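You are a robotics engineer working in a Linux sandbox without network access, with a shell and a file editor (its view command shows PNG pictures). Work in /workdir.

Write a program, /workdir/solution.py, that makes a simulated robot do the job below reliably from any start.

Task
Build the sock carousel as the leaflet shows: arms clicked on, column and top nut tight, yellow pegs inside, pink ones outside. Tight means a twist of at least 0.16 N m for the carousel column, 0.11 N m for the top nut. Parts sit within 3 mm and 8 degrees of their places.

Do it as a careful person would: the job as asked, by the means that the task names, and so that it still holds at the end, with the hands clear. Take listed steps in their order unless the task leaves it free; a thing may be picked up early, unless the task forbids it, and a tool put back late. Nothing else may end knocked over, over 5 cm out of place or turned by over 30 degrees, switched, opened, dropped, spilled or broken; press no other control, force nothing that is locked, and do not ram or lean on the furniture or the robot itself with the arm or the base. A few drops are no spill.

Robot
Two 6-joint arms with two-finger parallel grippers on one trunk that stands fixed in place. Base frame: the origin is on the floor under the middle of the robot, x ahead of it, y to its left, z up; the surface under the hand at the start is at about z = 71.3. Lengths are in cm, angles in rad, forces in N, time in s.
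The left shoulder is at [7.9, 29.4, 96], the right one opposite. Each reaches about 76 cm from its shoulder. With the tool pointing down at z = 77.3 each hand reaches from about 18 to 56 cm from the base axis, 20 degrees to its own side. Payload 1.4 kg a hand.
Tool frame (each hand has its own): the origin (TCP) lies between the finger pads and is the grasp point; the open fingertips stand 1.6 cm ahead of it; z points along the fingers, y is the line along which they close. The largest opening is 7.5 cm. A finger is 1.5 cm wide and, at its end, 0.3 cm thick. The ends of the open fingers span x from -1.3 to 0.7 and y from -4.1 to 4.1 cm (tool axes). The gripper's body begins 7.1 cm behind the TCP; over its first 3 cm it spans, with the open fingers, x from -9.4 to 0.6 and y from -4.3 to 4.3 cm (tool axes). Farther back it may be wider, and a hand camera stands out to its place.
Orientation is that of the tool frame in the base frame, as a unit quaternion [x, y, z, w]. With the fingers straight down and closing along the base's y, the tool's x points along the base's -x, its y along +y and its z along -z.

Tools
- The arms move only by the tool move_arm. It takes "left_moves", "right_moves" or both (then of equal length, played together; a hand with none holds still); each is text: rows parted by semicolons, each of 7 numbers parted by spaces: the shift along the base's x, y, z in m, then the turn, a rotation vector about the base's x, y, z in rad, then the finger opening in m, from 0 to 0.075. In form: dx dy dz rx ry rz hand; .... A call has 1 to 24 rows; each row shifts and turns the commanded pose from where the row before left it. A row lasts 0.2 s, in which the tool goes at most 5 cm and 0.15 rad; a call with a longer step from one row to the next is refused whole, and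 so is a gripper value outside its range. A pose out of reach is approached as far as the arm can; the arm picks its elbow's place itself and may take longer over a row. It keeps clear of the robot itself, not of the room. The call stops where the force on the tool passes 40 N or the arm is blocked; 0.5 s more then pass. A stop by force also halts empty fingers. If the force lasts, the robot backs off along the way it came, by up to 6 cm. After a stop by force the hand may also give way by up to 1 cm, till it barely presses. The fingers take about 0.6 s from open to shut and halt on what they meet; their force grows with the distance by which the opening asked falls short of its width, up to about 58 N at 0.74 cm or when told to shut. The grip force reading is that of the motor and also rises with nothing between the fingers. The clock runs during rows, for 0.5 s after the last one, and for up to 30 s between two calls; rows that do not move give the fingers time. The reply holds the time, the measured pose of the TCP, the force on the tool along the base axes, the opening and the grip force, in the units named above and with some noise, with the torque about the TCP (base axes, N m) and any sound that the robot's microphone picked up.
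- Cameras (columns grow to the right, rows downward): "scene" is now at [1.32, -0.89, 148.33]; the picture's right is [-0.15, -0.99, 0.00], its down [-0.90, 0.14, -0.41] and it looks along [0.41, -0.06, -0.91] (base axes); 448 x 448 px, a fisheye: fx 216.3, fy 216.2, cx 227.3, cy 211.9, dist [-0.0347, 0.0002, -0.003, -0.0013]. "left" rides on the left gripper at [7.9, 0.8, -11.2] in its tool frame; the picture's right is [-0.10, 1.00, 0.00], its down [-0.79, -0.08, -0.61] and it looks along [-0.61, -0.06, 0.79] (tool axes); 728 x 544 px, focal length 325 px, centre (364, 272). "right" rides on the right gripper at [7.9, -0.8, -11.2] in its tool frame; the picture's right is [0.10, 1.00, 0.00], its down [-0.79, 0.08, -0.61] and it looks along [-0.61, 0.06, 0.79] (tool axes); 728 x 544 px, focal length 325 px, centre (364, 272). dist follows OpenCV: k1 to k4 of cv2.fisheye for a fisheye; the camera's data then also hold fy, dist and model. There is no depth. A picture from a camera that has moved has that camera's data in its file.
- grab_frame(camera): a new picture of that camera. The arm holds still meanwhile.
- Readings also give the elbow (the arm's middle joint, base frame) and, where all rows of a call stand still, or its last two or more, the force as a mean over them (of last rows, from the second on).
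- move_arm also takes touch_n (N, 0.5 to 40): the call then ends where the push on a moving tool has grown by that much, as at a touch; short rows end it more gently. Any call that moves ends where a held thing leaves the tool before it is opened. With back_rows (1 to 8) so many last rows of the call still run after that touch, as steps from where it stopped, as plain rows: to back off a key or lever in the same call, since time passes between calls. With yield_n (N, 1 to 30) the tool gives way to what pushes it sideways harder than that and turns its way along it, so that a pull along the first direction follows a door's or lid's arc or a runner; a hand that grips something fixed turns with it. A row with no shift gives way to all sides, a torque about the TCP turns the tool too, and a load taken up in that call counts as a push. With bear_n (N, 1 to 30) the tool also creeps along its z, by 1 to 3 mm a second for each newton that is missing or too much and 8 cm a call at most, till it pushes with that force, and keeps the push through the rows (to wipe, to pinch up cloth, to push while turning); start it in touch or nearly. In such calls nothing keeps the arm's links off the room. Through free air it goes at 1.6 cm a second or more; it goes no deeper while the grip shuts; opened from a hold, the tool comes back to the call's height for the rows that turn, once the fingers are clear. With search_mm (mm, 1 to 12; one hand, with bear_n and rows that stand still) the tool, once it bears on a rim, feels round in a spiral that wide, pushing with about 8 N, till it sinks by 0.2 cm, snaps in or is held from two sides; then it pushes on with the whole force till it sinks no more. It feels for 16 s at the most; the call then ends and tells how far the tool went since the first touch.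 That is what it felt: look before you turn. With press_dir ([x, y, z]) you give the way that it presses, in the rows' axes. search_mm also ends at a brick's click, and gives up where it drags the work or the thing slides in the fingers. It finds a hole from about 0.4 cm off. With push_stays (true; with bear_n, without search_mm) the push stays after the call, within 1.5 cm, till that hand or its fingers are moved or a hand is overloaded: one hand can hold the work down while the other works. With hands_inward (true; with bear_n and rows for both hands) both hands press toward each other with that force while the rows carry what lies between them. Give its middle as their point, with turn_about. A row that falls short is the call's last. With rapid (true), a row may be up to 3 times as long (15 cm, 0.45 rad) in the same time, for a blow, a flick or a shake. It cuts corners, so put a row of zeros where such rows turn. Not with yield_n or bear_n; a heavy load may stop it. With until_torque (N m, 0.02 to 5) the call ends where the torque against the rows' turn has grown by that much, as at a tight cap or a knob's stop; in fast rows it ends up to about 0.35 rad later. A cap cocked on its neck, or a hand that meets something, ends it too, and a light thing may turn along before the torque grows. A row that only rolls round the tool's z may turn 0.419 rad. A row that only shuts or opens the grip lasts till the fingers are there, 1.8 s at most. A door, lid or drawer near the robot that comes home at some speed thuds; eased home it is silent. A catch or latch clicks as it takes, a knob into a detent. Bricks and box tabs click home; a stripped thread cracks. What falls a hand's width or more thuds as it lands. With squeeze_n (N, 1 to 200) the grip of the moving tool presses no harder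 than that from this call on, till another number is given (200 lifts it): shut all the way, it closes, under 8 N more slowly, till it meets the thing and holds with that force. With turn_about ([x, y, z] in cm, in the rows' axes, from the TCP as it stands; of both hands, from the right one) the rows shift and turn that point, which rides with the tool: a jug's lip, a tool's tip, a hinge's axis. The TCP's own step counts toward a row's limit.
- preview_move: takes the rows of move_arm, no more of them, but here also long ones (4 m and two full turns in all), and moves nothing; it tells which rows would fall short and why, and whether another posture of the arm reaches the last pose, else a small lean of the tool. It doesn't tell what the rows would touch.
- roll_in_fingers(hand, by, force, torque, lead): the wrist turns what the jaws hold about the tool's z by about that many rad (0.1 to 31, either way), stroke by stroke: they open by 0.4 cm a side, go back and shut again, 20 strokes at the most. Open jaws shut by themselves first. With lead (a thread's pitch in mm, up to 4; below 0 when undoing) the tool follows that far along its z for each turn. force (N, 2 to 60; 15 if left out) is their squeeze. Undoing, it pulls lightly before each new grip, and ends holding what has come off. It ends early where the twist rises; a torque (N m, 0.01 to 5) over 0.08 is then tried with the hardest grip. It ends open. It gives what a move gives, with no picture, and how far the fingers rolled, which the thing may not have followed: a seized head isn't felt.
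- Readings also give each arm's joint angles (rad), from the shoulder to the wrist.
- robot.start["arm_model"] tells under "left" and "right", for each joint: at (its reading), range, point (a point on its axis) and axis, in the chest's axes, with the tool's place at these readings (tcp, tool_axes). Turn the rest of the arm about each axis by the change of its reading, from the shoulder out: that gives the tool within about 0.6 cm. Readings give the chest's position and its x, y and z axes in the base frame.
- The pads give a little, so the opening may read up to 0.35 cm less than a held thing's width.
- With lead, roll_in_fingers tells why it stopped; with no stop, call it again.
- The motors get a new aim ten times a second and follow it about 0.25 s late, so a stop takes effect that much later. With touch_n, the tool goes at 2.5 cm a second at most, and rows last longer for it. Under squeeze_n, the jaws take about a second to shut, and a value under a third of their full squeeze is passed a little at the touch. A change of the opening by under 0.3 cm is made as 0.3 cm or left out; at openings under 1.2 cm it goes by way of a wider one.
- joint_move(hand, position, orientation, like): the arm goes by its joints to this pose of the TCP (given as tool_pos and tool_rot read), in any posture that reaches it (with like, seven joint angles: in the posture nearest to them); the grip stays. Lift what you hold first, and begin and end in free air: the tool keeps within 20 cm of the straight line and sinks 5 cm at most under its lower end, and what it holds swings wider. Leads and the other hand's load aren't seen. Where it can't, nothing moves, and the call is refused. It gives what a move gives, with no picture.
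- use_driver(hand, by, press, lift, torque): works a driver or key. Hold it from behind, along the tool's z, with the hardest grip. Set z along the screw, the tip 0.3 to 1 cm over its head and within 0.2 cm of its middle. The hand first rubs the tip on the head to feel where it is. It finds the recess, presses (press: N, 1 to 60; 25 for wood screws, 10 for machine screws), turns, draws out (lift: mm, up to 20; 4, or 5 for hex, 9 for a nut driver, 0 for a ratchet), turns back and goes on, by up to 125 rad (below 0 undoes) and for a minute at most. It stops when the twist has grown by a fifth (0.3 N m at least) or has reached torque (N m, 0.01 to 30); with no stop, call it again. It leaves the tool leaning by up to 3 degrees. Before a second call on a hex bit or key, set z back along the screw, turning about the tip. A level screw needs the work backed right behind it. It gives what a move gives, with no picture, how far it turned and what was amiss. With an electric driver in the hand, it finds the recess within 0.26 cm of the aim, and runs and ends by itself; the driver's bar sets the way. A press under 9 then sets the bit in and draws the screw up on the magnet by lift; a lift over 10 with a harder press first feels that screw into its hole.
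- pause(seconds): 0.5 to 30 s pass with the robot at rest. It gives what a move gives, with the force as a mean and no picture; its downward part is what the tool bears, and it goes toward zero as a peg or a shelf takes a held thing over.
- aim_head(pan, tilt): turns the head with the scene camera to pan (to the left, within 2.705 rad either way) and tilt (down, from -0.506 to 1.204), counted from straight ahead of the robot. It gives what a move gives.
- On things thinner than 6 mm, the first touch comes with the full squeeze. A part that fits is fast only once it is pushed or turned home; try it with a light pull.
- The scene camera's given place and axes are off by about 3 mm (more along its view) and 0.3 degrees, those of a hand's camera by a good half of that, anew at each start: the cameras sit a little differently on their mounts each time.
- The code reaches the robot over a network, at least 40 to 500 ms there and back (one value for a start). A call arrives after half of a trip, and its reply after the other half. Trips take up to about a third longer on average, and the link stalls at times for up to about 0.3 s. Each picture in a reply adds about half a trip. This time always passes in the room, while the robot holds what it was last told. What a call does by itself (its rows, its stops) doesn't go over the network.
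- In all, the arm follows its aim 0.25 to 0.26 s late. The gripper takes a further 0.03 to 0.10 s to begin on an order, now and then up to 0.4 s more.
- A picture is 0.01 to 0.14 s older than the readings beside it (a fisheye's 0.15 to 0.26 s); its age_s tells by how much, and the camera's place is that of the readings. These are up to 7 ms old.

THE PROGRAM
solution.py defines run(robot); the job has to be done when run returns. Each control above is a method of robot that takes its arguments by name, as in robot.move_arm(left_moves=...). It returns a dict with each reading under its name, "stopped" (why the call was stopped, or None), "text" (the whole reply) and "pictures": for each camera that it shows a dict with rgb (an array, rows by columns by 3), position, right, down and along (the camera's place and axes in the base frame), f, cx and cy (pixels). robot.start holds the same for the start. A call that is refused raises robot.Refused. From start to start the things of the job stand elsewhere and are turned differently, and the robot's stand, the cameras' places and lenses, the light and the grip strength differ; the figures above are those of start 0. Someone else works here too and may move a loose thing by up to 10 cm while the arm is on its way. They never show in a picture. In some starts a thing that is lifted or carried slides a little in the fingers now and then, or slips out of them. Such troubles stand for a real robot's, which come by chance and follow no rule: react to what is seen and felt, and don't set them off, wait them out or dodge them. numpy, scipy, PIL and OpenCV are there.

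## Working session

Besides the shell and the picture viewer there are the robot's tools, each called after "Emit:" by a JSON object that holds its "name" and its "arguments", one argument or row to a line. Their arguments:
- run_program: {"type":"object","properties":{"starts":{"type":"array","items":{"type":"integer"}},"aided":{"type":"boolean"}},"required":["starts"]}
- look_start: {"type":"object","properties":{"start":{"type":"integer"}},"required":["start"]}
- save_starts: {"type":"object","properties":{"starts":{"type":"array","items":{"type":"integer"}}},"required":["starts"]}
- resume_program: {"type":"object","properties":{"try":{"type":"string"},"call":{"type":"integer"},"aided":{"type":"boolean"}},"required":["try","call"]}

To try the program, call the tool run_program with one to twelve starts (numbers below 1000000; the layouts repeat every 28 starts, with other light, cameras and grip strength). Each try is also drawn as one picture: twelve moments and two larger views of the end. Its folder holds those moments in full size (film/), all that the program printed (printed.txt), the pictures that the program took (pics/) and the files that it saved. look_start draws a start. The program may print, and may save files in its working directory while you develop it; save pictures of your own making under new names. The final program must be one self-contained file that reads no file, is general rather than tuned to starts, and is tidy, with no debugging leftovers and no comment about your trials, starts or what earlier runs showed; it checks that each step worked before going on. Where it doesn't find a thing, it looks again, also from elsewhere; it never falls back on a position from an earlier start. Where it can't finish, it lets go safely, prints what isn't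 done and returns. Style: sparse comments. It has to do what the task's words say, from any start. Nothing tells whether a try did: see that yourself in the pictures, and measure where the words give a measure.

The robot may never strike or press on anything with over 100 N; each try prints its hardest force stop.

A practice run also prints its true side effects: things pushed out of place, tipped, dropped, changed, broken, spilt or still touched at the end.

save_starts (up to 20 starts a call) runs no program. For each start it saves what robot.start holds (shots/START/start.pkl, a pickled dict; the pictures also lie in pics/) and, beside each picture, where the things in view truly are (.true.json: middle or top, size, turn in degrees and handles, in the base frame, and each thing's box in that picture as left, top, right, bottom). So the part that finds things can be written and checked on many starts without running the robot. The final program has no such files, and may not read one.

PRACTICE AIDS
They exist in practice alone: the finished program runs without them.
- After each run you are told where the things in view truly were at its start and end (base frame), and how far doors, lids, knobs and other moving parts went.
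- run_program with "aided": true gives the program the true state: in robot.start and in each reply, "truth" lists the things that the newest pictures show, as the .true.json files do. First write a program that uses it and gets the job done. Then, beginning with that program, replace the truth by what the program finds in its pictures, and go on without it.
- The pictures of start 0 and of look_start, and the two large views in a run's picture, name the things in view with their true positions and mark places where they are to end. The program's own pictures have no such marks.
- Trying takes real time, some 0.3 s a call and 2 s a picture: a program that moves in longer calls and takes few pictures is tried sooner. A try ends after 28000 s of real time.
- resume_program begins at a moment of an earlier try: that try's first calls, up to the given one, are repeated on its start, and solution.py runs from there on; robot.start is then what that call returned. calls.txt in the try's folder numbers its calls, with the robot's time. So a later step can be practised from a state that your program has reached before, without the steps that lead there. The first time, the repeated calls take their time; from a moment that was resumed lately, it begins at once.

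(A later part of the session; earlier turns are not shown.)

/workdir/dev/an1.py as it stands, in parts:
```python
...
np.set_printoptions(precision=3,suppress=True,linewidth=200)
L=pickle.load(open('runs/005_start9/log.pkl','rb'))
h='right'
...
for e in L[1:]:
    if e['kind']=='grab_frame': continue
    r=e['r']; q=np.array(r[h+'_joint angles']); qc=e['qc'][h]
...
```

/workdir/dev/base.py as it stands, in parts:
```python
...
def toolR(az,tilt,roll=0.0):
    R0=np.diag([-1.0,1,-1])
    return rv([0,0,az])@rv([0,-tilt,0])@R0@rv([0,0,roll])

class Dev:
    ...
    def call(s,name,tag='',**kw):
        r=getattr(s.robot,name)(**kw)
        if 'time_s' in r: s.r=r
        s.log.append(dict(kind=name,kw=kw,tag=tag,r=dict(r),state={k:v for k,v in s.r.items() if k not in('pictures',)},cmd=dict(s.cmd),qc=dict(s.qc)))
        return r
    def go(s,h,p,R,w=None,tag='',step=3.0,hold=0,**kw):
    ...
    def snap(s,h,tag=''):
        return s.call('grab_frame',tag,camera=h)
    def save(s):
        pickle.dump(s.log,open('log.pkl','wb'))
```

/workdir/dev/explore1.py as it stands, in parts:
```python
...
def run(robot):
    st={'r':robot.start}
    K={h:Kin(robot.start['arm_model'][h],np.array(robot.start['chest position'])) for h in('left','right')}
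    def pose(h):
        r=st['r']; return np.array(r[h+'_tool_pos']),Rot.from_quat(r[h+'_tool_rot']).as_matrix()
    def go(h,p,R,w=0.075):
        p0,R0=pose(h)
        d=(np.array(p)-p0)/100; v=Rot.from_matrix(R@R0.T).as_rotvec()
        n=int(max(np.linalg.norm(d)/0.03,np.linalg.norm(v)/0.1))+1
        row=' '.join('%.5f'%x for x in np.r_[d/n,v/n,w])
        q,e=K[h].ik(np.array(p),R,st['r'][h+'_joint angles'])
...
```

```bash
cd /workdir; cat > dev/explore3.py <<'E'
def run(robot):
    D=Dev(robot)
    def look(h,target,az,tilt,height,tag,off=0.0,roll=0):
        R=toolR(az,tilt,roll)
        cam=R@np.array([7.9,0,-11.2])
        d=R@np.array([-np.sin(off),0,np.cos(off)])
        tz=height+cam[2]
        s=(target[2]-tz)/d[2]
        c=np.array(target)-s*d
        p=c-cam
        up=D.cmd[h][0].copy(); 
        if up[2]<85:
            up[2]=85; D.go(h,up,D.cmd[h][1])
        if D.go(h,[p[0],p[1],max(p[2],85)],R) is None: return
        if D.go(h,p,R,hold=1) is None: return
        D.snap(h,tag)
    h='right'
    D.go('left',[28,22,98],toolR(0,0))
    for az in (-0.9,0,0.9):
        look(h,[47.4,-26.9,75],az,0,78.5,'hub',0.3)
    look(h,[47.4,-26.9,75],0.0,0.5,79,'hub',0.3)
    for az in (-0.8,0,0.8):
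        look(h,[35.2,-17.5,75],az,0,78.5,'arm',0.15)
    for az in (-0.9,-0.1,0.7):
        look(h,[41.5,-39,77],az,0.55,82,'peg',0.35)
    look(h,[34.9,-37.9,77],-0.3,0.7,83,'peg',0.2)
    look(h,[34.9,-37.9,77],-1.5,0.6,83,'peg',0.2)
    look(h,[59,-40.3,75],-0.3,0.6,78.5,'nut',0.35)
    look(h,[59,-40.3,75],-0.3,0.3,78.5,'nut',0.45)
    D.go(h,[45,-40,88],toolR(0,0.2))
    D.go(h,[35,-40,95],toolR(0,0))
    h='left'
    for az,t in ((-0.7,0),(-0.2,0.5),(-1.3,0.3)):
        look(h,[38.4,6.6,76],az,t,80.5,'foot',0.3)
    look(h,[48.6,-7.7,75.6],-0.65,0.35,80.5,'col',0.45)
    look(h,[48.6,-7.7,75.6],-1.2,0.4,80.5,'col',0.45)
    D.go(h,[42,0,88],toolR(-0.4,0.3))
    for (x,y,z,az) in ((51,3,85,-0.1),(51,-10,85,-0.35),(55,2,93,-0.1),(55,-10,93,-0.4)):
        D.go(h,[x,y,z],toolR(az,0.85),hold=1); D.snap(h,'leaf')
    D.go(h,[42,0,92],toolR(-0.4,0.5))
    D.go('left',[28,22,98],toolR(0,0))
    h='right'
    D.go(h,[42,-25,92],toolR(0,0.5))
    for (x,y,z,az) in ((51,-23,85,0.1),(55,-23,93,0.1)):
        D.go(h,[x,y,z],toolR(az,0.85),hold=1); D.snap(h,'leaf')
    D.go(h,[42,-25,92],toolR(0,0.5))
    D.save()
E
cat dev/kin.py dev/base.py dev/explore3.py > solution.py
```

```text
(no output)
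```

Emit:
{"name": "run_program", "arguments": {
  "starts": [9],
  "aided": true
}}

```text
start 9: the program ran to its end; ended at 133 s after 94 calls; force stops 0; side effects: none; picture: runs/006_start9/film.png
truly, at the start (base frame, cm): weighted carousel foot middle [38.4, 6.6, 75.8], turned -110.0 degrees; carousel hub middle [47.4, -26.9, 75.1], turned -98.0 degrees; carousel arm middle [23.8, -11.9, 74.5], turned -73.0 degrees; carousel arm middle [29.3, -12.9, 74.5], turned -93.0 degrees; carousel arm middle [35.2, -17.5, 74.5], turned -100.0 degrees; carousel arm middle [39.9, -15.0, 74.5], turned -92.0 degrees; yellow sock peg middle [49.3, -38.6, 76.6], turned -94.0 degrees; yellow sock peg middle [34.9, -37.9, 76.6], turned -95.0 degrees; yellow sock peg middle [25.4, -19.9, 76.6], turned 44.0 degrees; yellow sock peg middle [23.4, 8.4, 76.6], turned -92.0 degrees; pink sock peg middle [25.8, 1.7, 76.6], turned -21.0 degrees; pink sock peg middle [31.8, -43.0, 76.6], turned -9.0 degrees; pink sock peg middle [32.8, -4.8, 76.6], turned 124.0 degrees; pink sock peg middle [41.5, -39.0, 76.6], turned 180.0 degrees; carousel column middle [48.6, -7.7, 75.6], turned -127.0 degrees; top nut middle [59.0, -40.3, 75.0], turned 29.0 degrees
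truly, at the end (base frame, cm): weighted carousel foot middle [38.4, 6.6, 75.8], turned -110.0 degrees; carousel hub middle [45.1, -34.7, 75.1], turned -98.0 degrees; carousel arm middle [23.8, -11.9, 74.5], turned -73.0 degrees; carousel arm middle [29.3, -12.9, 74.5], turned -93.0 degrees; carousel arm middle [35.2, -17.5, 74.5], turned -100.0 degrees; carousel arm middle [39.9, -15.0, 74.5], turned -92.0 degrees; yellow sock peg middle [49.3, -38.6, 76.6], turned -94.0 degrees; pink sock peg middle [41.5, -39.0, 76.6], turned 180.0 degrees; carousel column middle [48.6, -7.7, 75.6], turned -127.0 degrees; top nut middle [59.0, -40.3, 75.0], turned 29.0 degrees; peg block middle [32.5, -29.5, 75.2], turned -90.0 degrees; crank arm middle [36.5, 28.3, 75.4], turned -90.0 degrees; crank grip middle [43.5, 24.5, 75.7], turned 90.0 degrees; carousel leaflet middle [65.1, -11.2, 87.3], turned -89.0 degrees; brake disc middle [43.0, 33.0, 74.5], turned -90.0 degrees; winch bridge middle [38.5, 47.0, 74.4], turned -90.0 degrees
```

```bash
cd /workdir; cat > dev/sheet.py <<'E'
import pickle,sys,cv2,numpy as np,glob
def load(run):
    d=glob.glob(f'/workdir/runs/{int(run):03d}_*')[0]
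    return pickle.load(open(d+'/log.pkl','rb'))
def pics(L):
    out=[]
    for e in L:
        if e['kind']=='grab_frame':
            (c,p),=e['r']['pictures'].items()
            out.append((c,p,e))
    return out
if __name__=='__main__':
    P=pics(load(sys.argv[1])); idx=eval(sys.argv[2]); nc=int(sys.argv[3]); sc=float(sys.argv[4])
    x0,y0,x1,y1=eval(sys.argv[5]) if len(sys.argv)>5 else (0,0,728,544)
    ims=[]
    for i in idx:
        if i>=len(P): break
        im=P[i][1]['rgb'][...,::-1]
        if im.shape[1]!=728: im=cv2.copyMakeBorder(im,0,96,0,280,0)
        im=cv2.resize(im[y0:y1,x0:x1],None,fx=sc,fy=sc,interpolation=cv2.INTER_CUBIC if sc>1 else cv2.INTER_AREA)
        cv2.putText(im,'%d %s'%(i,P[i][2]['tag']),(5,20),0,0.6,(0,255,255),2); ims.append(im)
    while len(ims)%nc: ims.append(np.zeros_like(ims[0]))
    cv2.imwrite('/workdir/dev/a.png',np.vstack([np.hstack(ims[i:i+nc]) for i in range(0,len(ims),nc)]))
    print(len(P))
E
python3 dev/sheet.py 6 "range(30)" 5 0.55 "(0,0,728,400)"
```

```text
25
```

View /workdir/dev/a.png

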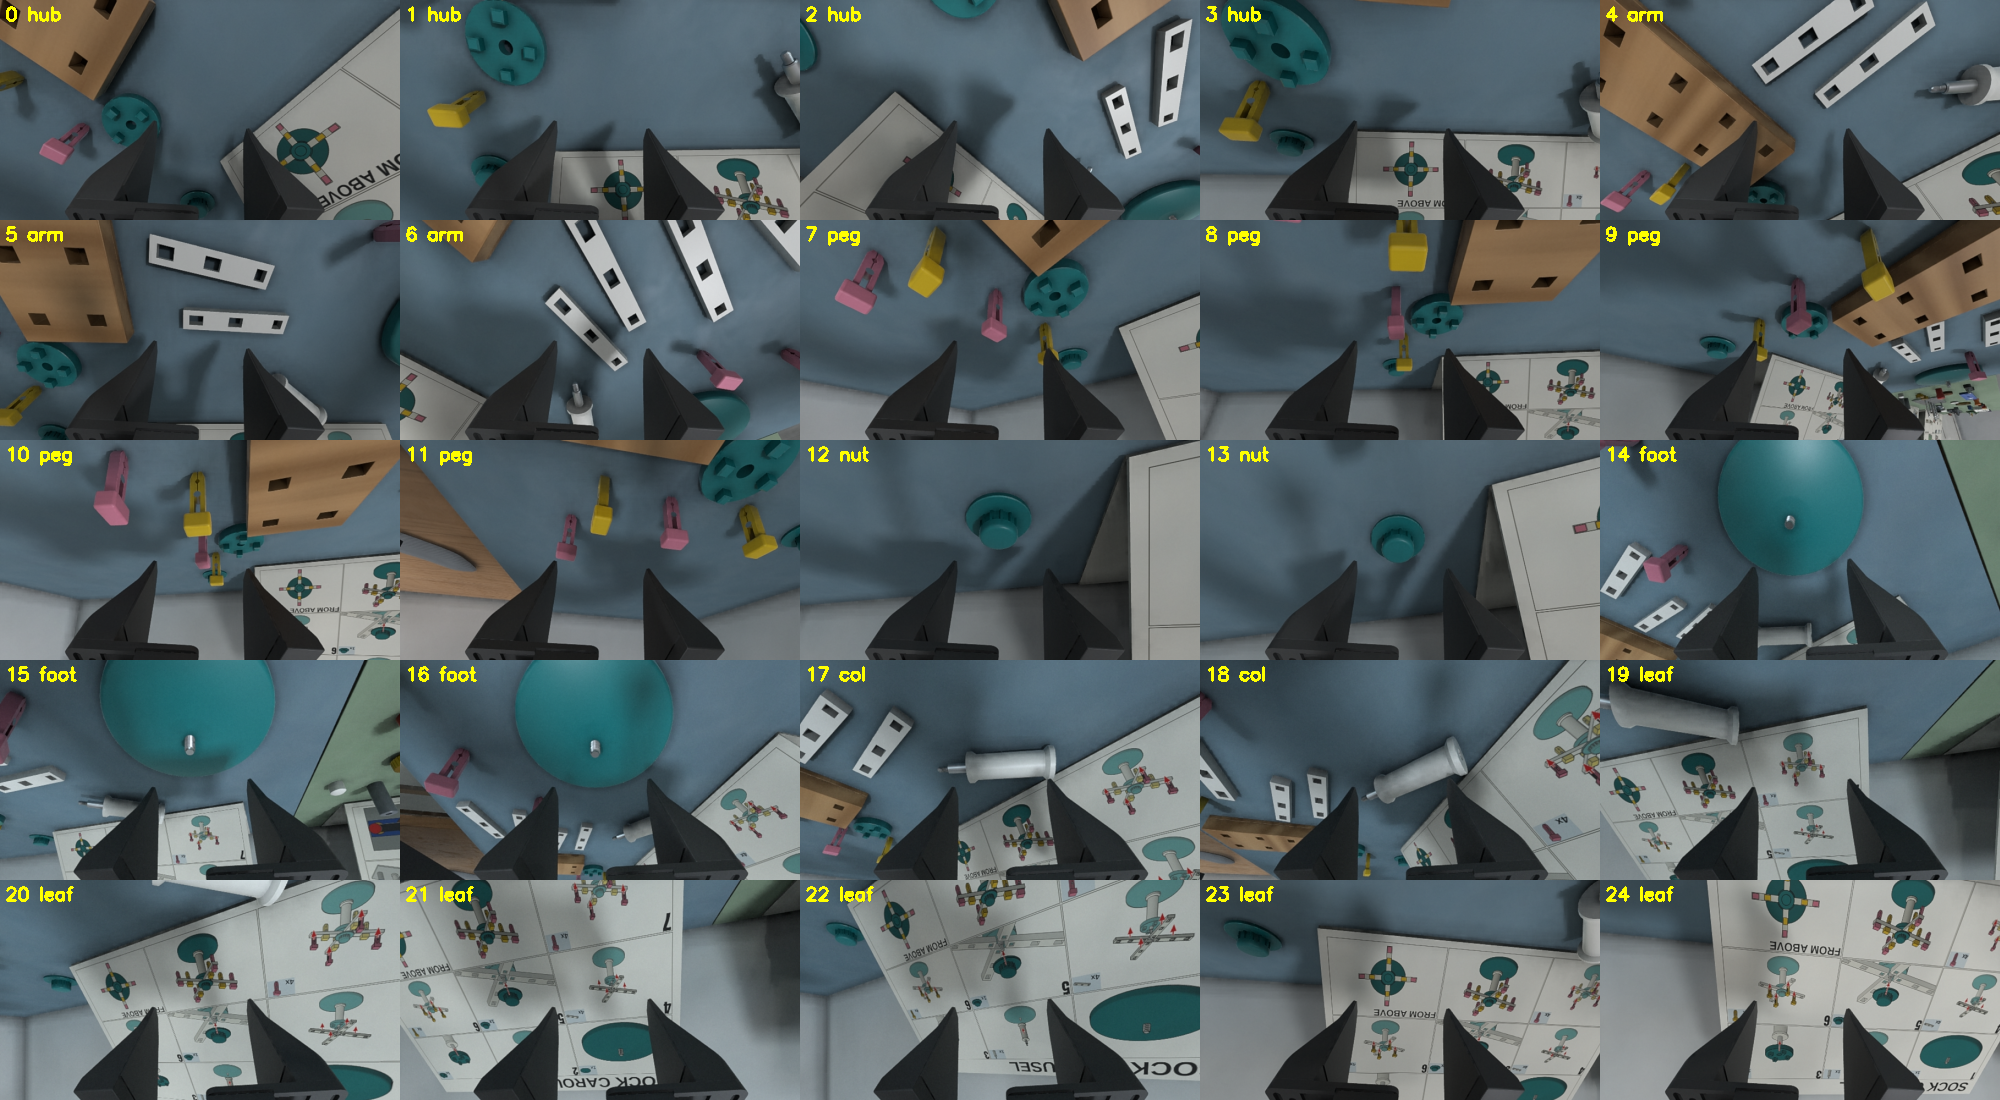

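```bash
cd /workdir; cat > dev/zoom.py <<'E'
import sys; sys.path.insert(0,'/workdir/dev')
from sheet import *
def zoom(items,nc,size=600,out='/workdir/dev/a.png',gain=1.0):
    ims=[]
    for im,(cx,cy,r) in items:
        M=np.array([[size/(2*r),0,-(cx-r)*size/(2*r)],[0,size/(2*r),-(cy-r)*size/(2*r)]])
        z=cv2.warpAffine(im[...,::-1].copy(),M,(size,size),flags=cv2.INTER_CUBIC)
        ims.append(np.clip(z*gain,0,255).astype(np.uint8))
    while len(ims)%nc: ims.append(np.zeros_like(ims[0]))
    cv2.imwrite(out,np.vstack([np.hstack(ims[i:i+nc]) for i in range(0,len(ims),nc)]))
E
python3 - <<'E'
import sys; sys.path.insert(0,'/workdir/dev')
from zoom import *
P=pics(load(6)); I=lambda i:P[i][1]['rgb']
zoom([(I(1),(190,80,90)),(I(3),(140,80,100)),(I(3),(80,200,70)),(I(5),(380,80,125)),(I(10),(360,120,70)),(I(10),(205,90,75)),(I(12),(362,145,70)),(I(15),(345,155,40)),(I(17),(360,190,115))],3,gain=1.5)
zoom([(I(20),(355,150,80)),(I(23),(325,170,70)),(I(22),(370,140,110)),(I(20),(600,130,90)),(I(22),(650,110,80)),(I(24),(330,180,70))],3,out='dev/b.png',gain=1.4)
E
```

```text
(no output)
```

View /workdir/dev/a.png

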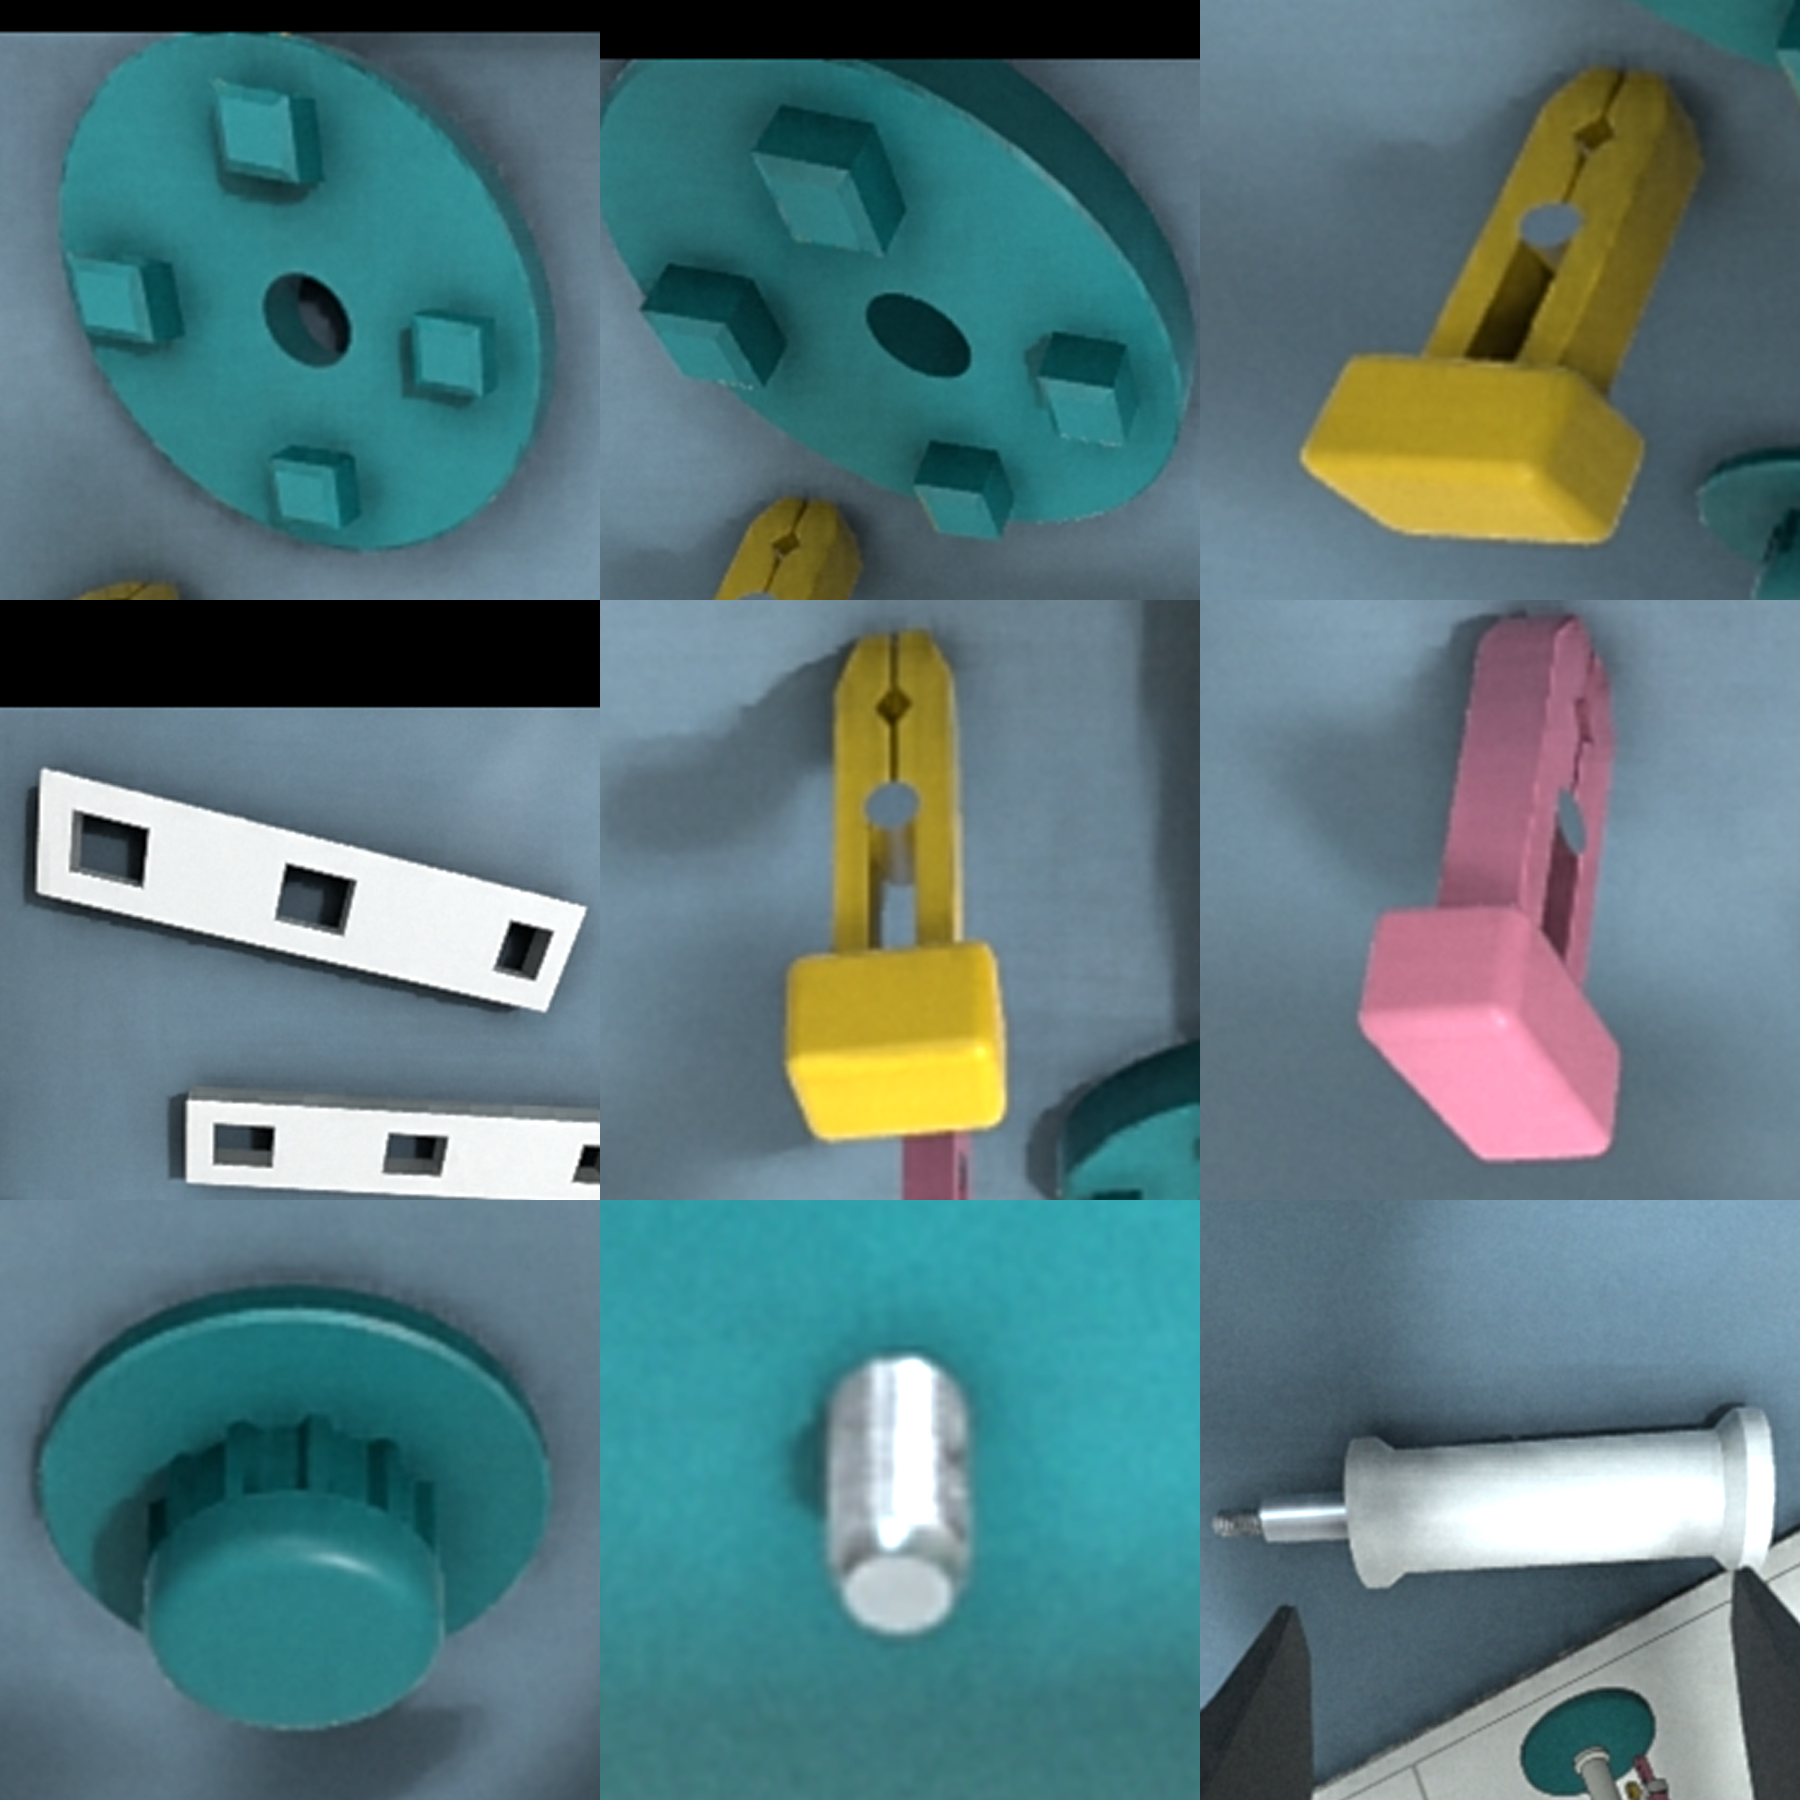

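View /workdir/dev/b.png

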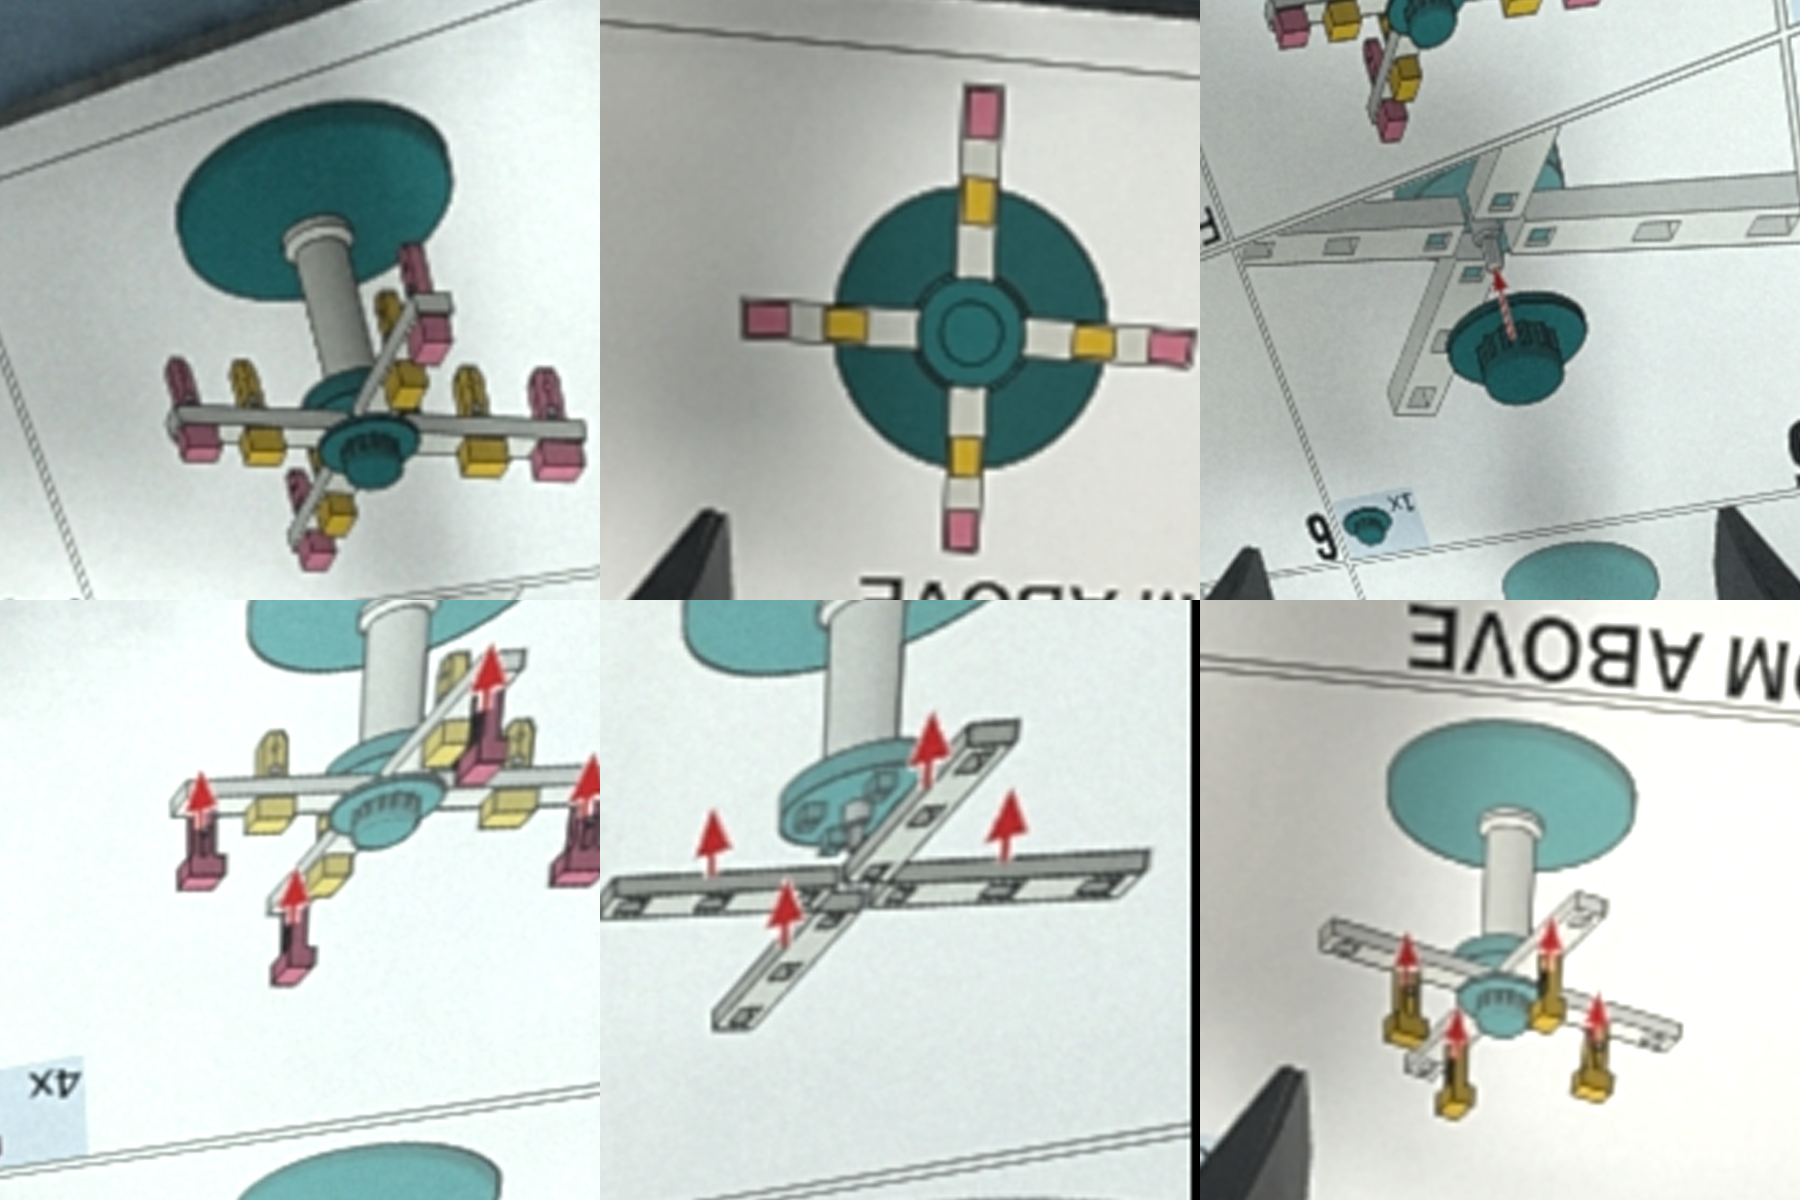

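```bash
cd /workdir; cat > dev/fit0.py <<'E'
import numpy as np, cv2
from scipy.spatial.transform import Rotation as Rot
from scipy.ndimage import map_coordinates
def rv(v): return Rot.from_rotvec(np.asarray(v,float)).as_matrix()
def T(R=np.eye(3),p=(0,0,0)):
    M=np.eye(4); M[:3,:3]=R; M[:3,3]=p; return M
def ap(M,P): return P@M[:3,:3].T+M[:3,3]
def ring(r,z,n=48):
    a=np.arange(n)*2*np.pi/n
    return np.c_[r*np.cos(a),r*np.sin(a),np.full(n,z)]
def rect(hx,hy,z,x=0,y=0):
    return np.array([[x+hx,y-hy,z],[x+hx,y+hy,z],[x-hx,y+hy,z],[x-hx,y-hy,z]],float)
def unit(v): return v/(np.linalg.norm(v,axis=-1,keepdims=True)+1e-12)
class Shape:
    def __init__(s): s.E=[]; s.solids=[]
    def loft(s,levels,crease=(),side=False,tag=0):
        L=np.array(levels); n=L.shape[1]
        nx=np.roll(L,-1,1)
        N=unit(np.cross(nx[:-1]-L[:-1],L[1:]-L[:-1]))
        lo=np.tile([0,0,-1.],(1,n,1)); NN=np.concatenate([lo,N,-lo])
        for i in range(len(L)):
            for k in range(n): s.E.append((L[i,k],nx[i,k],NN[i,k],NN[i+1,k],i in crease,tag))
        for i in range(len(L)-1):
            for k in range(n): s.E.append((L[i,k],L[i+1,k],N[i,k-1],N[i,k],side,tag))
        A=np.vstack([N.reshape(-1,3),[[0,0,-1],[0,0,1]]])
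        b=np.r_[(N*L[:-1]).sum(2).ravel(),-L[0,0,2],L[-1,0,2]]
        s.solids.append((A,b)); return s
    def mark(s,poly,n=(0,0,1),tag=1):
        for a,b in zip(poly,np.roll(poly,-1,0)): s.E.append((a,b,np.array(n,float),np.array(n,float),True,tag))
        return s
    def done(s):
        s.a,s.b,s.n1,s.n2,s.cr,s.tag=[np.array(x) for x in zip(*s.E)]; return s
    def sample(s,c,step):
        m=(s.a+s.b)/2
        f1=((c-m)*s.n1).sum(1)>0; f2=((c-m)*s.n2).sum(1)>0
        idx=np.nonzero((f1!=f2)|(s.cr&f1&f2))[0]
        ln=np.linalg.norm(s.b-s.a,axis=1)
        k=np.maximum(1,np.round(ln[idx]/step).astype(int))
        e=np.repeat(idx,k); t=np.concatenate([(np.arange(j)+.5)/j for j in k])
        d=np.minimum(t,1-t)*ln[e]
        ok=(d>step*0.9)|(ln[e]<step*3)|(len(s.a)>200)
        e,t=e[ok],t[ok]
        P=s.a[e]+(s.b[e]-s.a[e])*t[:,None]
        ok=~s.hides(P,c)
        return e[ok],t[ok],(f1!=f2)[e[ok]]
    def hides(s,P,c,grow=-0.01):
        out=np.zeros(len(P),bool)
        for A,b in s.solids:
            num=b+grow-P@A.T; den=(c-P)@A.T
            with np.errstate(all='ignore'): t=num/den
            t0=np.where(den<0,t,0).max(1).clip(0); t1=np.where(den>0,t,1).min(1).clip(None,1)
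            out|=t0<t1
        return out
def camT(p): 
    u,_,v=np.linalg.svd(np.array([p['right'],p['down'],p['along']]).T); return T(u@v,p['position'])
def proj(Pc,f=325.3,c=(364,272),k=0):
    x=Pc[:,:2]/Pc[:,2:]
    x=x*(1+k*(x**2).sum(1,keepdims=True))
    return x*f+c
def measure(img,uv,nrm,rng,sig=0.8):
    s=np.arange(-rng-2,rng+2.01,0.5)
    tan=np.c_[-nrm[:,1],nrm[:,0]]
    prof=0
    for o in (-1,0,1):
        X=(uv[:,None]+s[None,:,None]*nrm[:,None]+o*tan[:,None]).astype(np.float32)
        prof=prof+cv2.remap(img,X[...,0],X[...,1],cv2.INTER_LINEAR)
    prof=prof/3
    g=np.linalg.norm(prof[:,4:]-prof[:,:-4],axis=2)
    s=s[2:-2]
    sc=g*np.exp(-0.5*(s/(0.8*rng))**2)
    pk=np.zeros_like(g,bool); pk[:,1:-1]=(g[:,1:-1]>=g[:,:-2])&(g[:,1:-1]>g[:,2:])
    i=(sc*pk).argmax(1).clip(1,len(s)-2); r=np.arange(len(i))
    a,b,c=g[r,i-1],g[r,i],g[r,i+1]
    off=s[i]+0.25*(a-c)/np.minimum(a-2*b+c,-1e-6)
    return off,b*pk[r,i]
E
cat > dev/models0.py <<'E'
from fit0 import *
G=dict(armL=4.9,armW=0.9,armH=1.0,h1=-3.95,h1x=0.47,h1y=0.47,h2=0.15,h3=3.85,hx=0.68,hy=0.53,
 footR=6.6,footH=1.4,footC=0.1,studR=0.45,studC=0.1,studH=3.6,
 hubR=2.9,hubH=1.3,pinR=1.9,pin=0.4,pinH=2.1,pinC=0.1,hole=0.5,
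 pegx=0.6,pegy=0.45,tipx=0.38,tipy=0.38,tipz=0.6,neck=4.1,headx=1.0,heady=0.7,pegH=5.3,
 nutR=2.6,nutF=0.4,nutK=1.35,nutH=2.0,
 cB=1.7,cB1=0.5,cB2=0.8,cR=1.35,cT=1.6,cT2=7.8,cT1=8.1,cH=8.7,sR=0.45,sH=10.8,tR=0.3,tH=11.9)
def build(name,G):
    g=type('g',(),G); S=Shape()
    if name=='carousel arm':
        S.loft([rect(g.armL,g.armW,-.5),rect(g.armL,g.armW,g.armH-.5)],crease=(1,),tag=2)
        z=g.armH-.5
        S.mark(rect(g.h1x,g.h1y,z,g.h1)); S.mark(rect(g.hx,g.hy,z,g.h2)); S.mark(rect(g.hx,g.hy,z,g.h3))
    if name=='weighted carousel foot':
        z=-1.8
        S.loft([ring(g.footR,z,96),ring(g.footR,z+g.footH-g.footC,96),ring(g.footR-g.footC,z+g.footH,96)])
        S.loft([ring(g.studR,z+g.footH,24),ring(g.studR,z+g.studH-g.studC,24),ring(g.studR-g.studC,z+g.studH,24)],crease=(0,))
    if name=='carousel hub':
        z=-1.05
        S.loft([ring(g.hubR,z),ring(g.hubR,z+g.hubH)],crease=(1,))
        S.mark(ring(g.hole,z+g.hubH,16))
        for x,y in((1,0),(0,1),(-1,0),(0,-1)):
            x*=g.pinR;y*=g.pinR
            S.loft([rect(g.pin,g.pin,z+g.hubH,x,y),rect(g.pin,g.pin,z+g.pinH-g.pinC,x,y),rect(g.pin-g.pinC,g.pin-g.pinC,z+g.pinH,x,y)],crease=(0,1))
    if 'peg' in name and 'sock' in name:
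        z=-2.65
        S.loft([rect(g.tipx,g.tipy,z),rect(g.pegx,g.pegy,z+g.tipz),rect(g.pegx,g.pegy,z+g.neck)])
        c=0.07
        S.loft([rect(g.headx-c,g.heady-c,z+g.neck),rect(g.headx,g.heady,z+g.neck+c),rect(g.headx,g.heady,z+g.pegH-c),rect(g.headx-c,g.heady-c,z+g.pegH)])
    if name=='top nut':
        z=-1
        S.loft([ring(g.nutR,z),ring(g.nutR,z+g.nutF)],crease=(1,))
        S.loft([ring(g.nutK,z+g.nutF),ring(g.nutK,z+g.nutH)],crease=(0,))
    if name=='carousel column':
        z=-5.95
        S.loft([ring(g.cB,z),ring(g.cB,z+g.cB1),ring(g.cR,z+g.cB2)])
        S.loft([ring(g.cR,z+g.cB2),ring(g.cR,z+g.cT2)])
        S.loft([ring(g.cR,z+g.cT2),ring(g.cT,z+g.cT1),ring(g.cT,z+g.cH)])
        S.loft([ring(g.sR,z+g.cH,24),ring(g.sR,z+g.sH,24)])
        S.loft([ring(g.tR,z+g.sH,24),ring(g.tR,z+g.tH,24)])
    if name=='peg block':
        S.loft([rect(4.5,9,-1.2),rect(4.5,9,1.2)],crease=(1,))
    return S.done() if S.E else None
def thingT(t):
    a=np.radians(t['yaw'])
    if t['name']=='carousel column': return T(rv([0,0,a])@rv([0,np.radians(t['tilt']),0]),t['centre'])
    if t['name']=='peg block': a+=np.pi/2
    return T(rv([0,0,a]),t['centre'])
E
cat > dev/ov0.py <<'E'
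import sys; sys.path.insert(0,'/workdir/dev')
from sheet import *; from models0 import *
P=pics(load(6))
print(P[1][2]['r']['truth'])
ims=[]
for i in (1,4,5,6,14,17):
    c,p,e=P[i]; im=p['rgb'][...,::-1].copy(); C=camT(p)
    for t in e['r']['truth']:
        S=build(t['name'],G)
        if S is None: continue
        M=np.linalg.inv(C)@thingT(t); cc=np.linalg.inv(M)[:3,3]
        ei,tt,_=S.sample(cc,0.15); X=ap(M,S.a[ei]+(S.b[ei]-S.a[ei])*tt[:,None]); X=X[X[:,2]>1]
        for u in proj(X): cv2.circle(im,tuple(u.round().astype(int).tolist()),1,(0,0,255),-1)
    ims.append(im[:400])
cv2.imwrite('dev/a.png',np.vstack([np.hstack(ims[i:i+2]) for i in(0,2,4)]))
E
python3 dev/ov0.py
```

```text
[{'name': 'weighted carousel foot', 'centre': [38.4, 6.6, 75.8], 'size': [13.2, 13.2, 3.6], 'yaw': -110.0, 'tilt': 0, 'foot_top_z': [74.0, 77.6]}, {'name': 'carousel hub', 'centre': [45.1, -34.7, 75.1], 'size': [5.8, 5.8, 2.1], 'yaw': -98.0, 'tilt': 0, 'foot_top_z': [74.0, 76.1]}, {'name': 'carousel arm', 'centre': [23.8, -11.9, 74.5], 'size': [9.8, 1.8, 1.0], 'yaw': -73.0, 'tilt': 0, 'foot_top_z': [74.0, 75.0]}, {'name': 'carousel arm', 'centre': [29.3, -12.9, 74.5], 'size': [9.8, 1.8, 1.0], 'yaw': -93.0, 'tilt': 0, 'foot_top_z': [74.0, 75.0]}, {'name': 'carousel arm', 'centre': [35.2, -17.5, 74.5], 'size': [9.8, 1.8, 1.0], 'yaw': -100.0, 'tilt': 0, 'foot_top_z': [74.0, 75.0]}, {'name': 'carousel arm', 'centre': [39.9, -15.0, 74.5], 'size': [9.8, 1.8, 1.0], 'yaw': -92.0, 'tilt': 0, 'foot_top_z': [74.0, 75.0]}, {'name': 'yellow sock peg', 'centre': [49.3, -38.6, 76.6], 'size': [2.0, 1.4, 5.3], 'yaw': -94.0, 'tilt': 0, 'foot_top_z': [74.0, 79.3]}, {'name': 'yellow sock peg', 'centre': [34.9, -37.9, 76.6], 'size': [2.0, 1.4, 5.3], 'yaw': -95.0, 'tilt': 0, 'foot_top_z': [74.0, 79.3]}, {'name':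 'yellow sock peg', 'centre': [25.4, -19.9, 76.6], 'size': [2.0, 1.4, 5.3], 'yaw': 44.0, 'tilt': 0, 'foot_top_z': [74.0, 79.3]}, {'name': 'yellow sock peg', 'centre': [23.4, 8.4, 76.6], 'size': [2.0, 1.4, 5.3], 'yaw': -92.0, 'tilt': 0, 'foot_top_z': [74.0, 79.3]}, {'name': 'pink sock peg', 'centre': [25.8, 1.7, 76.6], 'size': [2.0, 1.4, 5.3], 'yaw': -21.0, 'tilt': 0, 'foot_top_z': [74.0, 79.3]}, {'name': 'pink sock peg', 'centre': [32.8, -4.8, 76.6], 'size': [2.0, 1.4, 5.3], 'yaw': 124.0, 'tilt': 0, 'foot_top_z': [74.0, 79.3]}, {'name': 'pink sock peg', 'centre': [41.5, -39.0, 76.6], 'size': [2.0, 1.4, 5.3], 'yaw': 180.0, 'tilt': 0, 'foot_top_z': [74.0, 79.3]}, {'name': 'carousel column', 'centre': [48.6, -7.7, 75.6], 'size': [3.4, 3.4, 11.9], 'yaw': -127.0, 'tilt': 91, 'foot_top_z': [73.9, 77.4]}, {'name': 'top nut', 'centre': [59.0, -40.3, 75.0], 'size': [5.2, 5.2, 2.0], 'yaw': 29.0, 'tilt': 0, 'foot_top_z': [74.0, 76.0]}, {'name': 'peg block', 'centre': [32.5, -29.5, 75.2], 'size': [9.0, 18.0, 2.4], 'yaw': -90.0, 'tilt': 0, 'foot_top_z': [74.0, 76.4]}]
```

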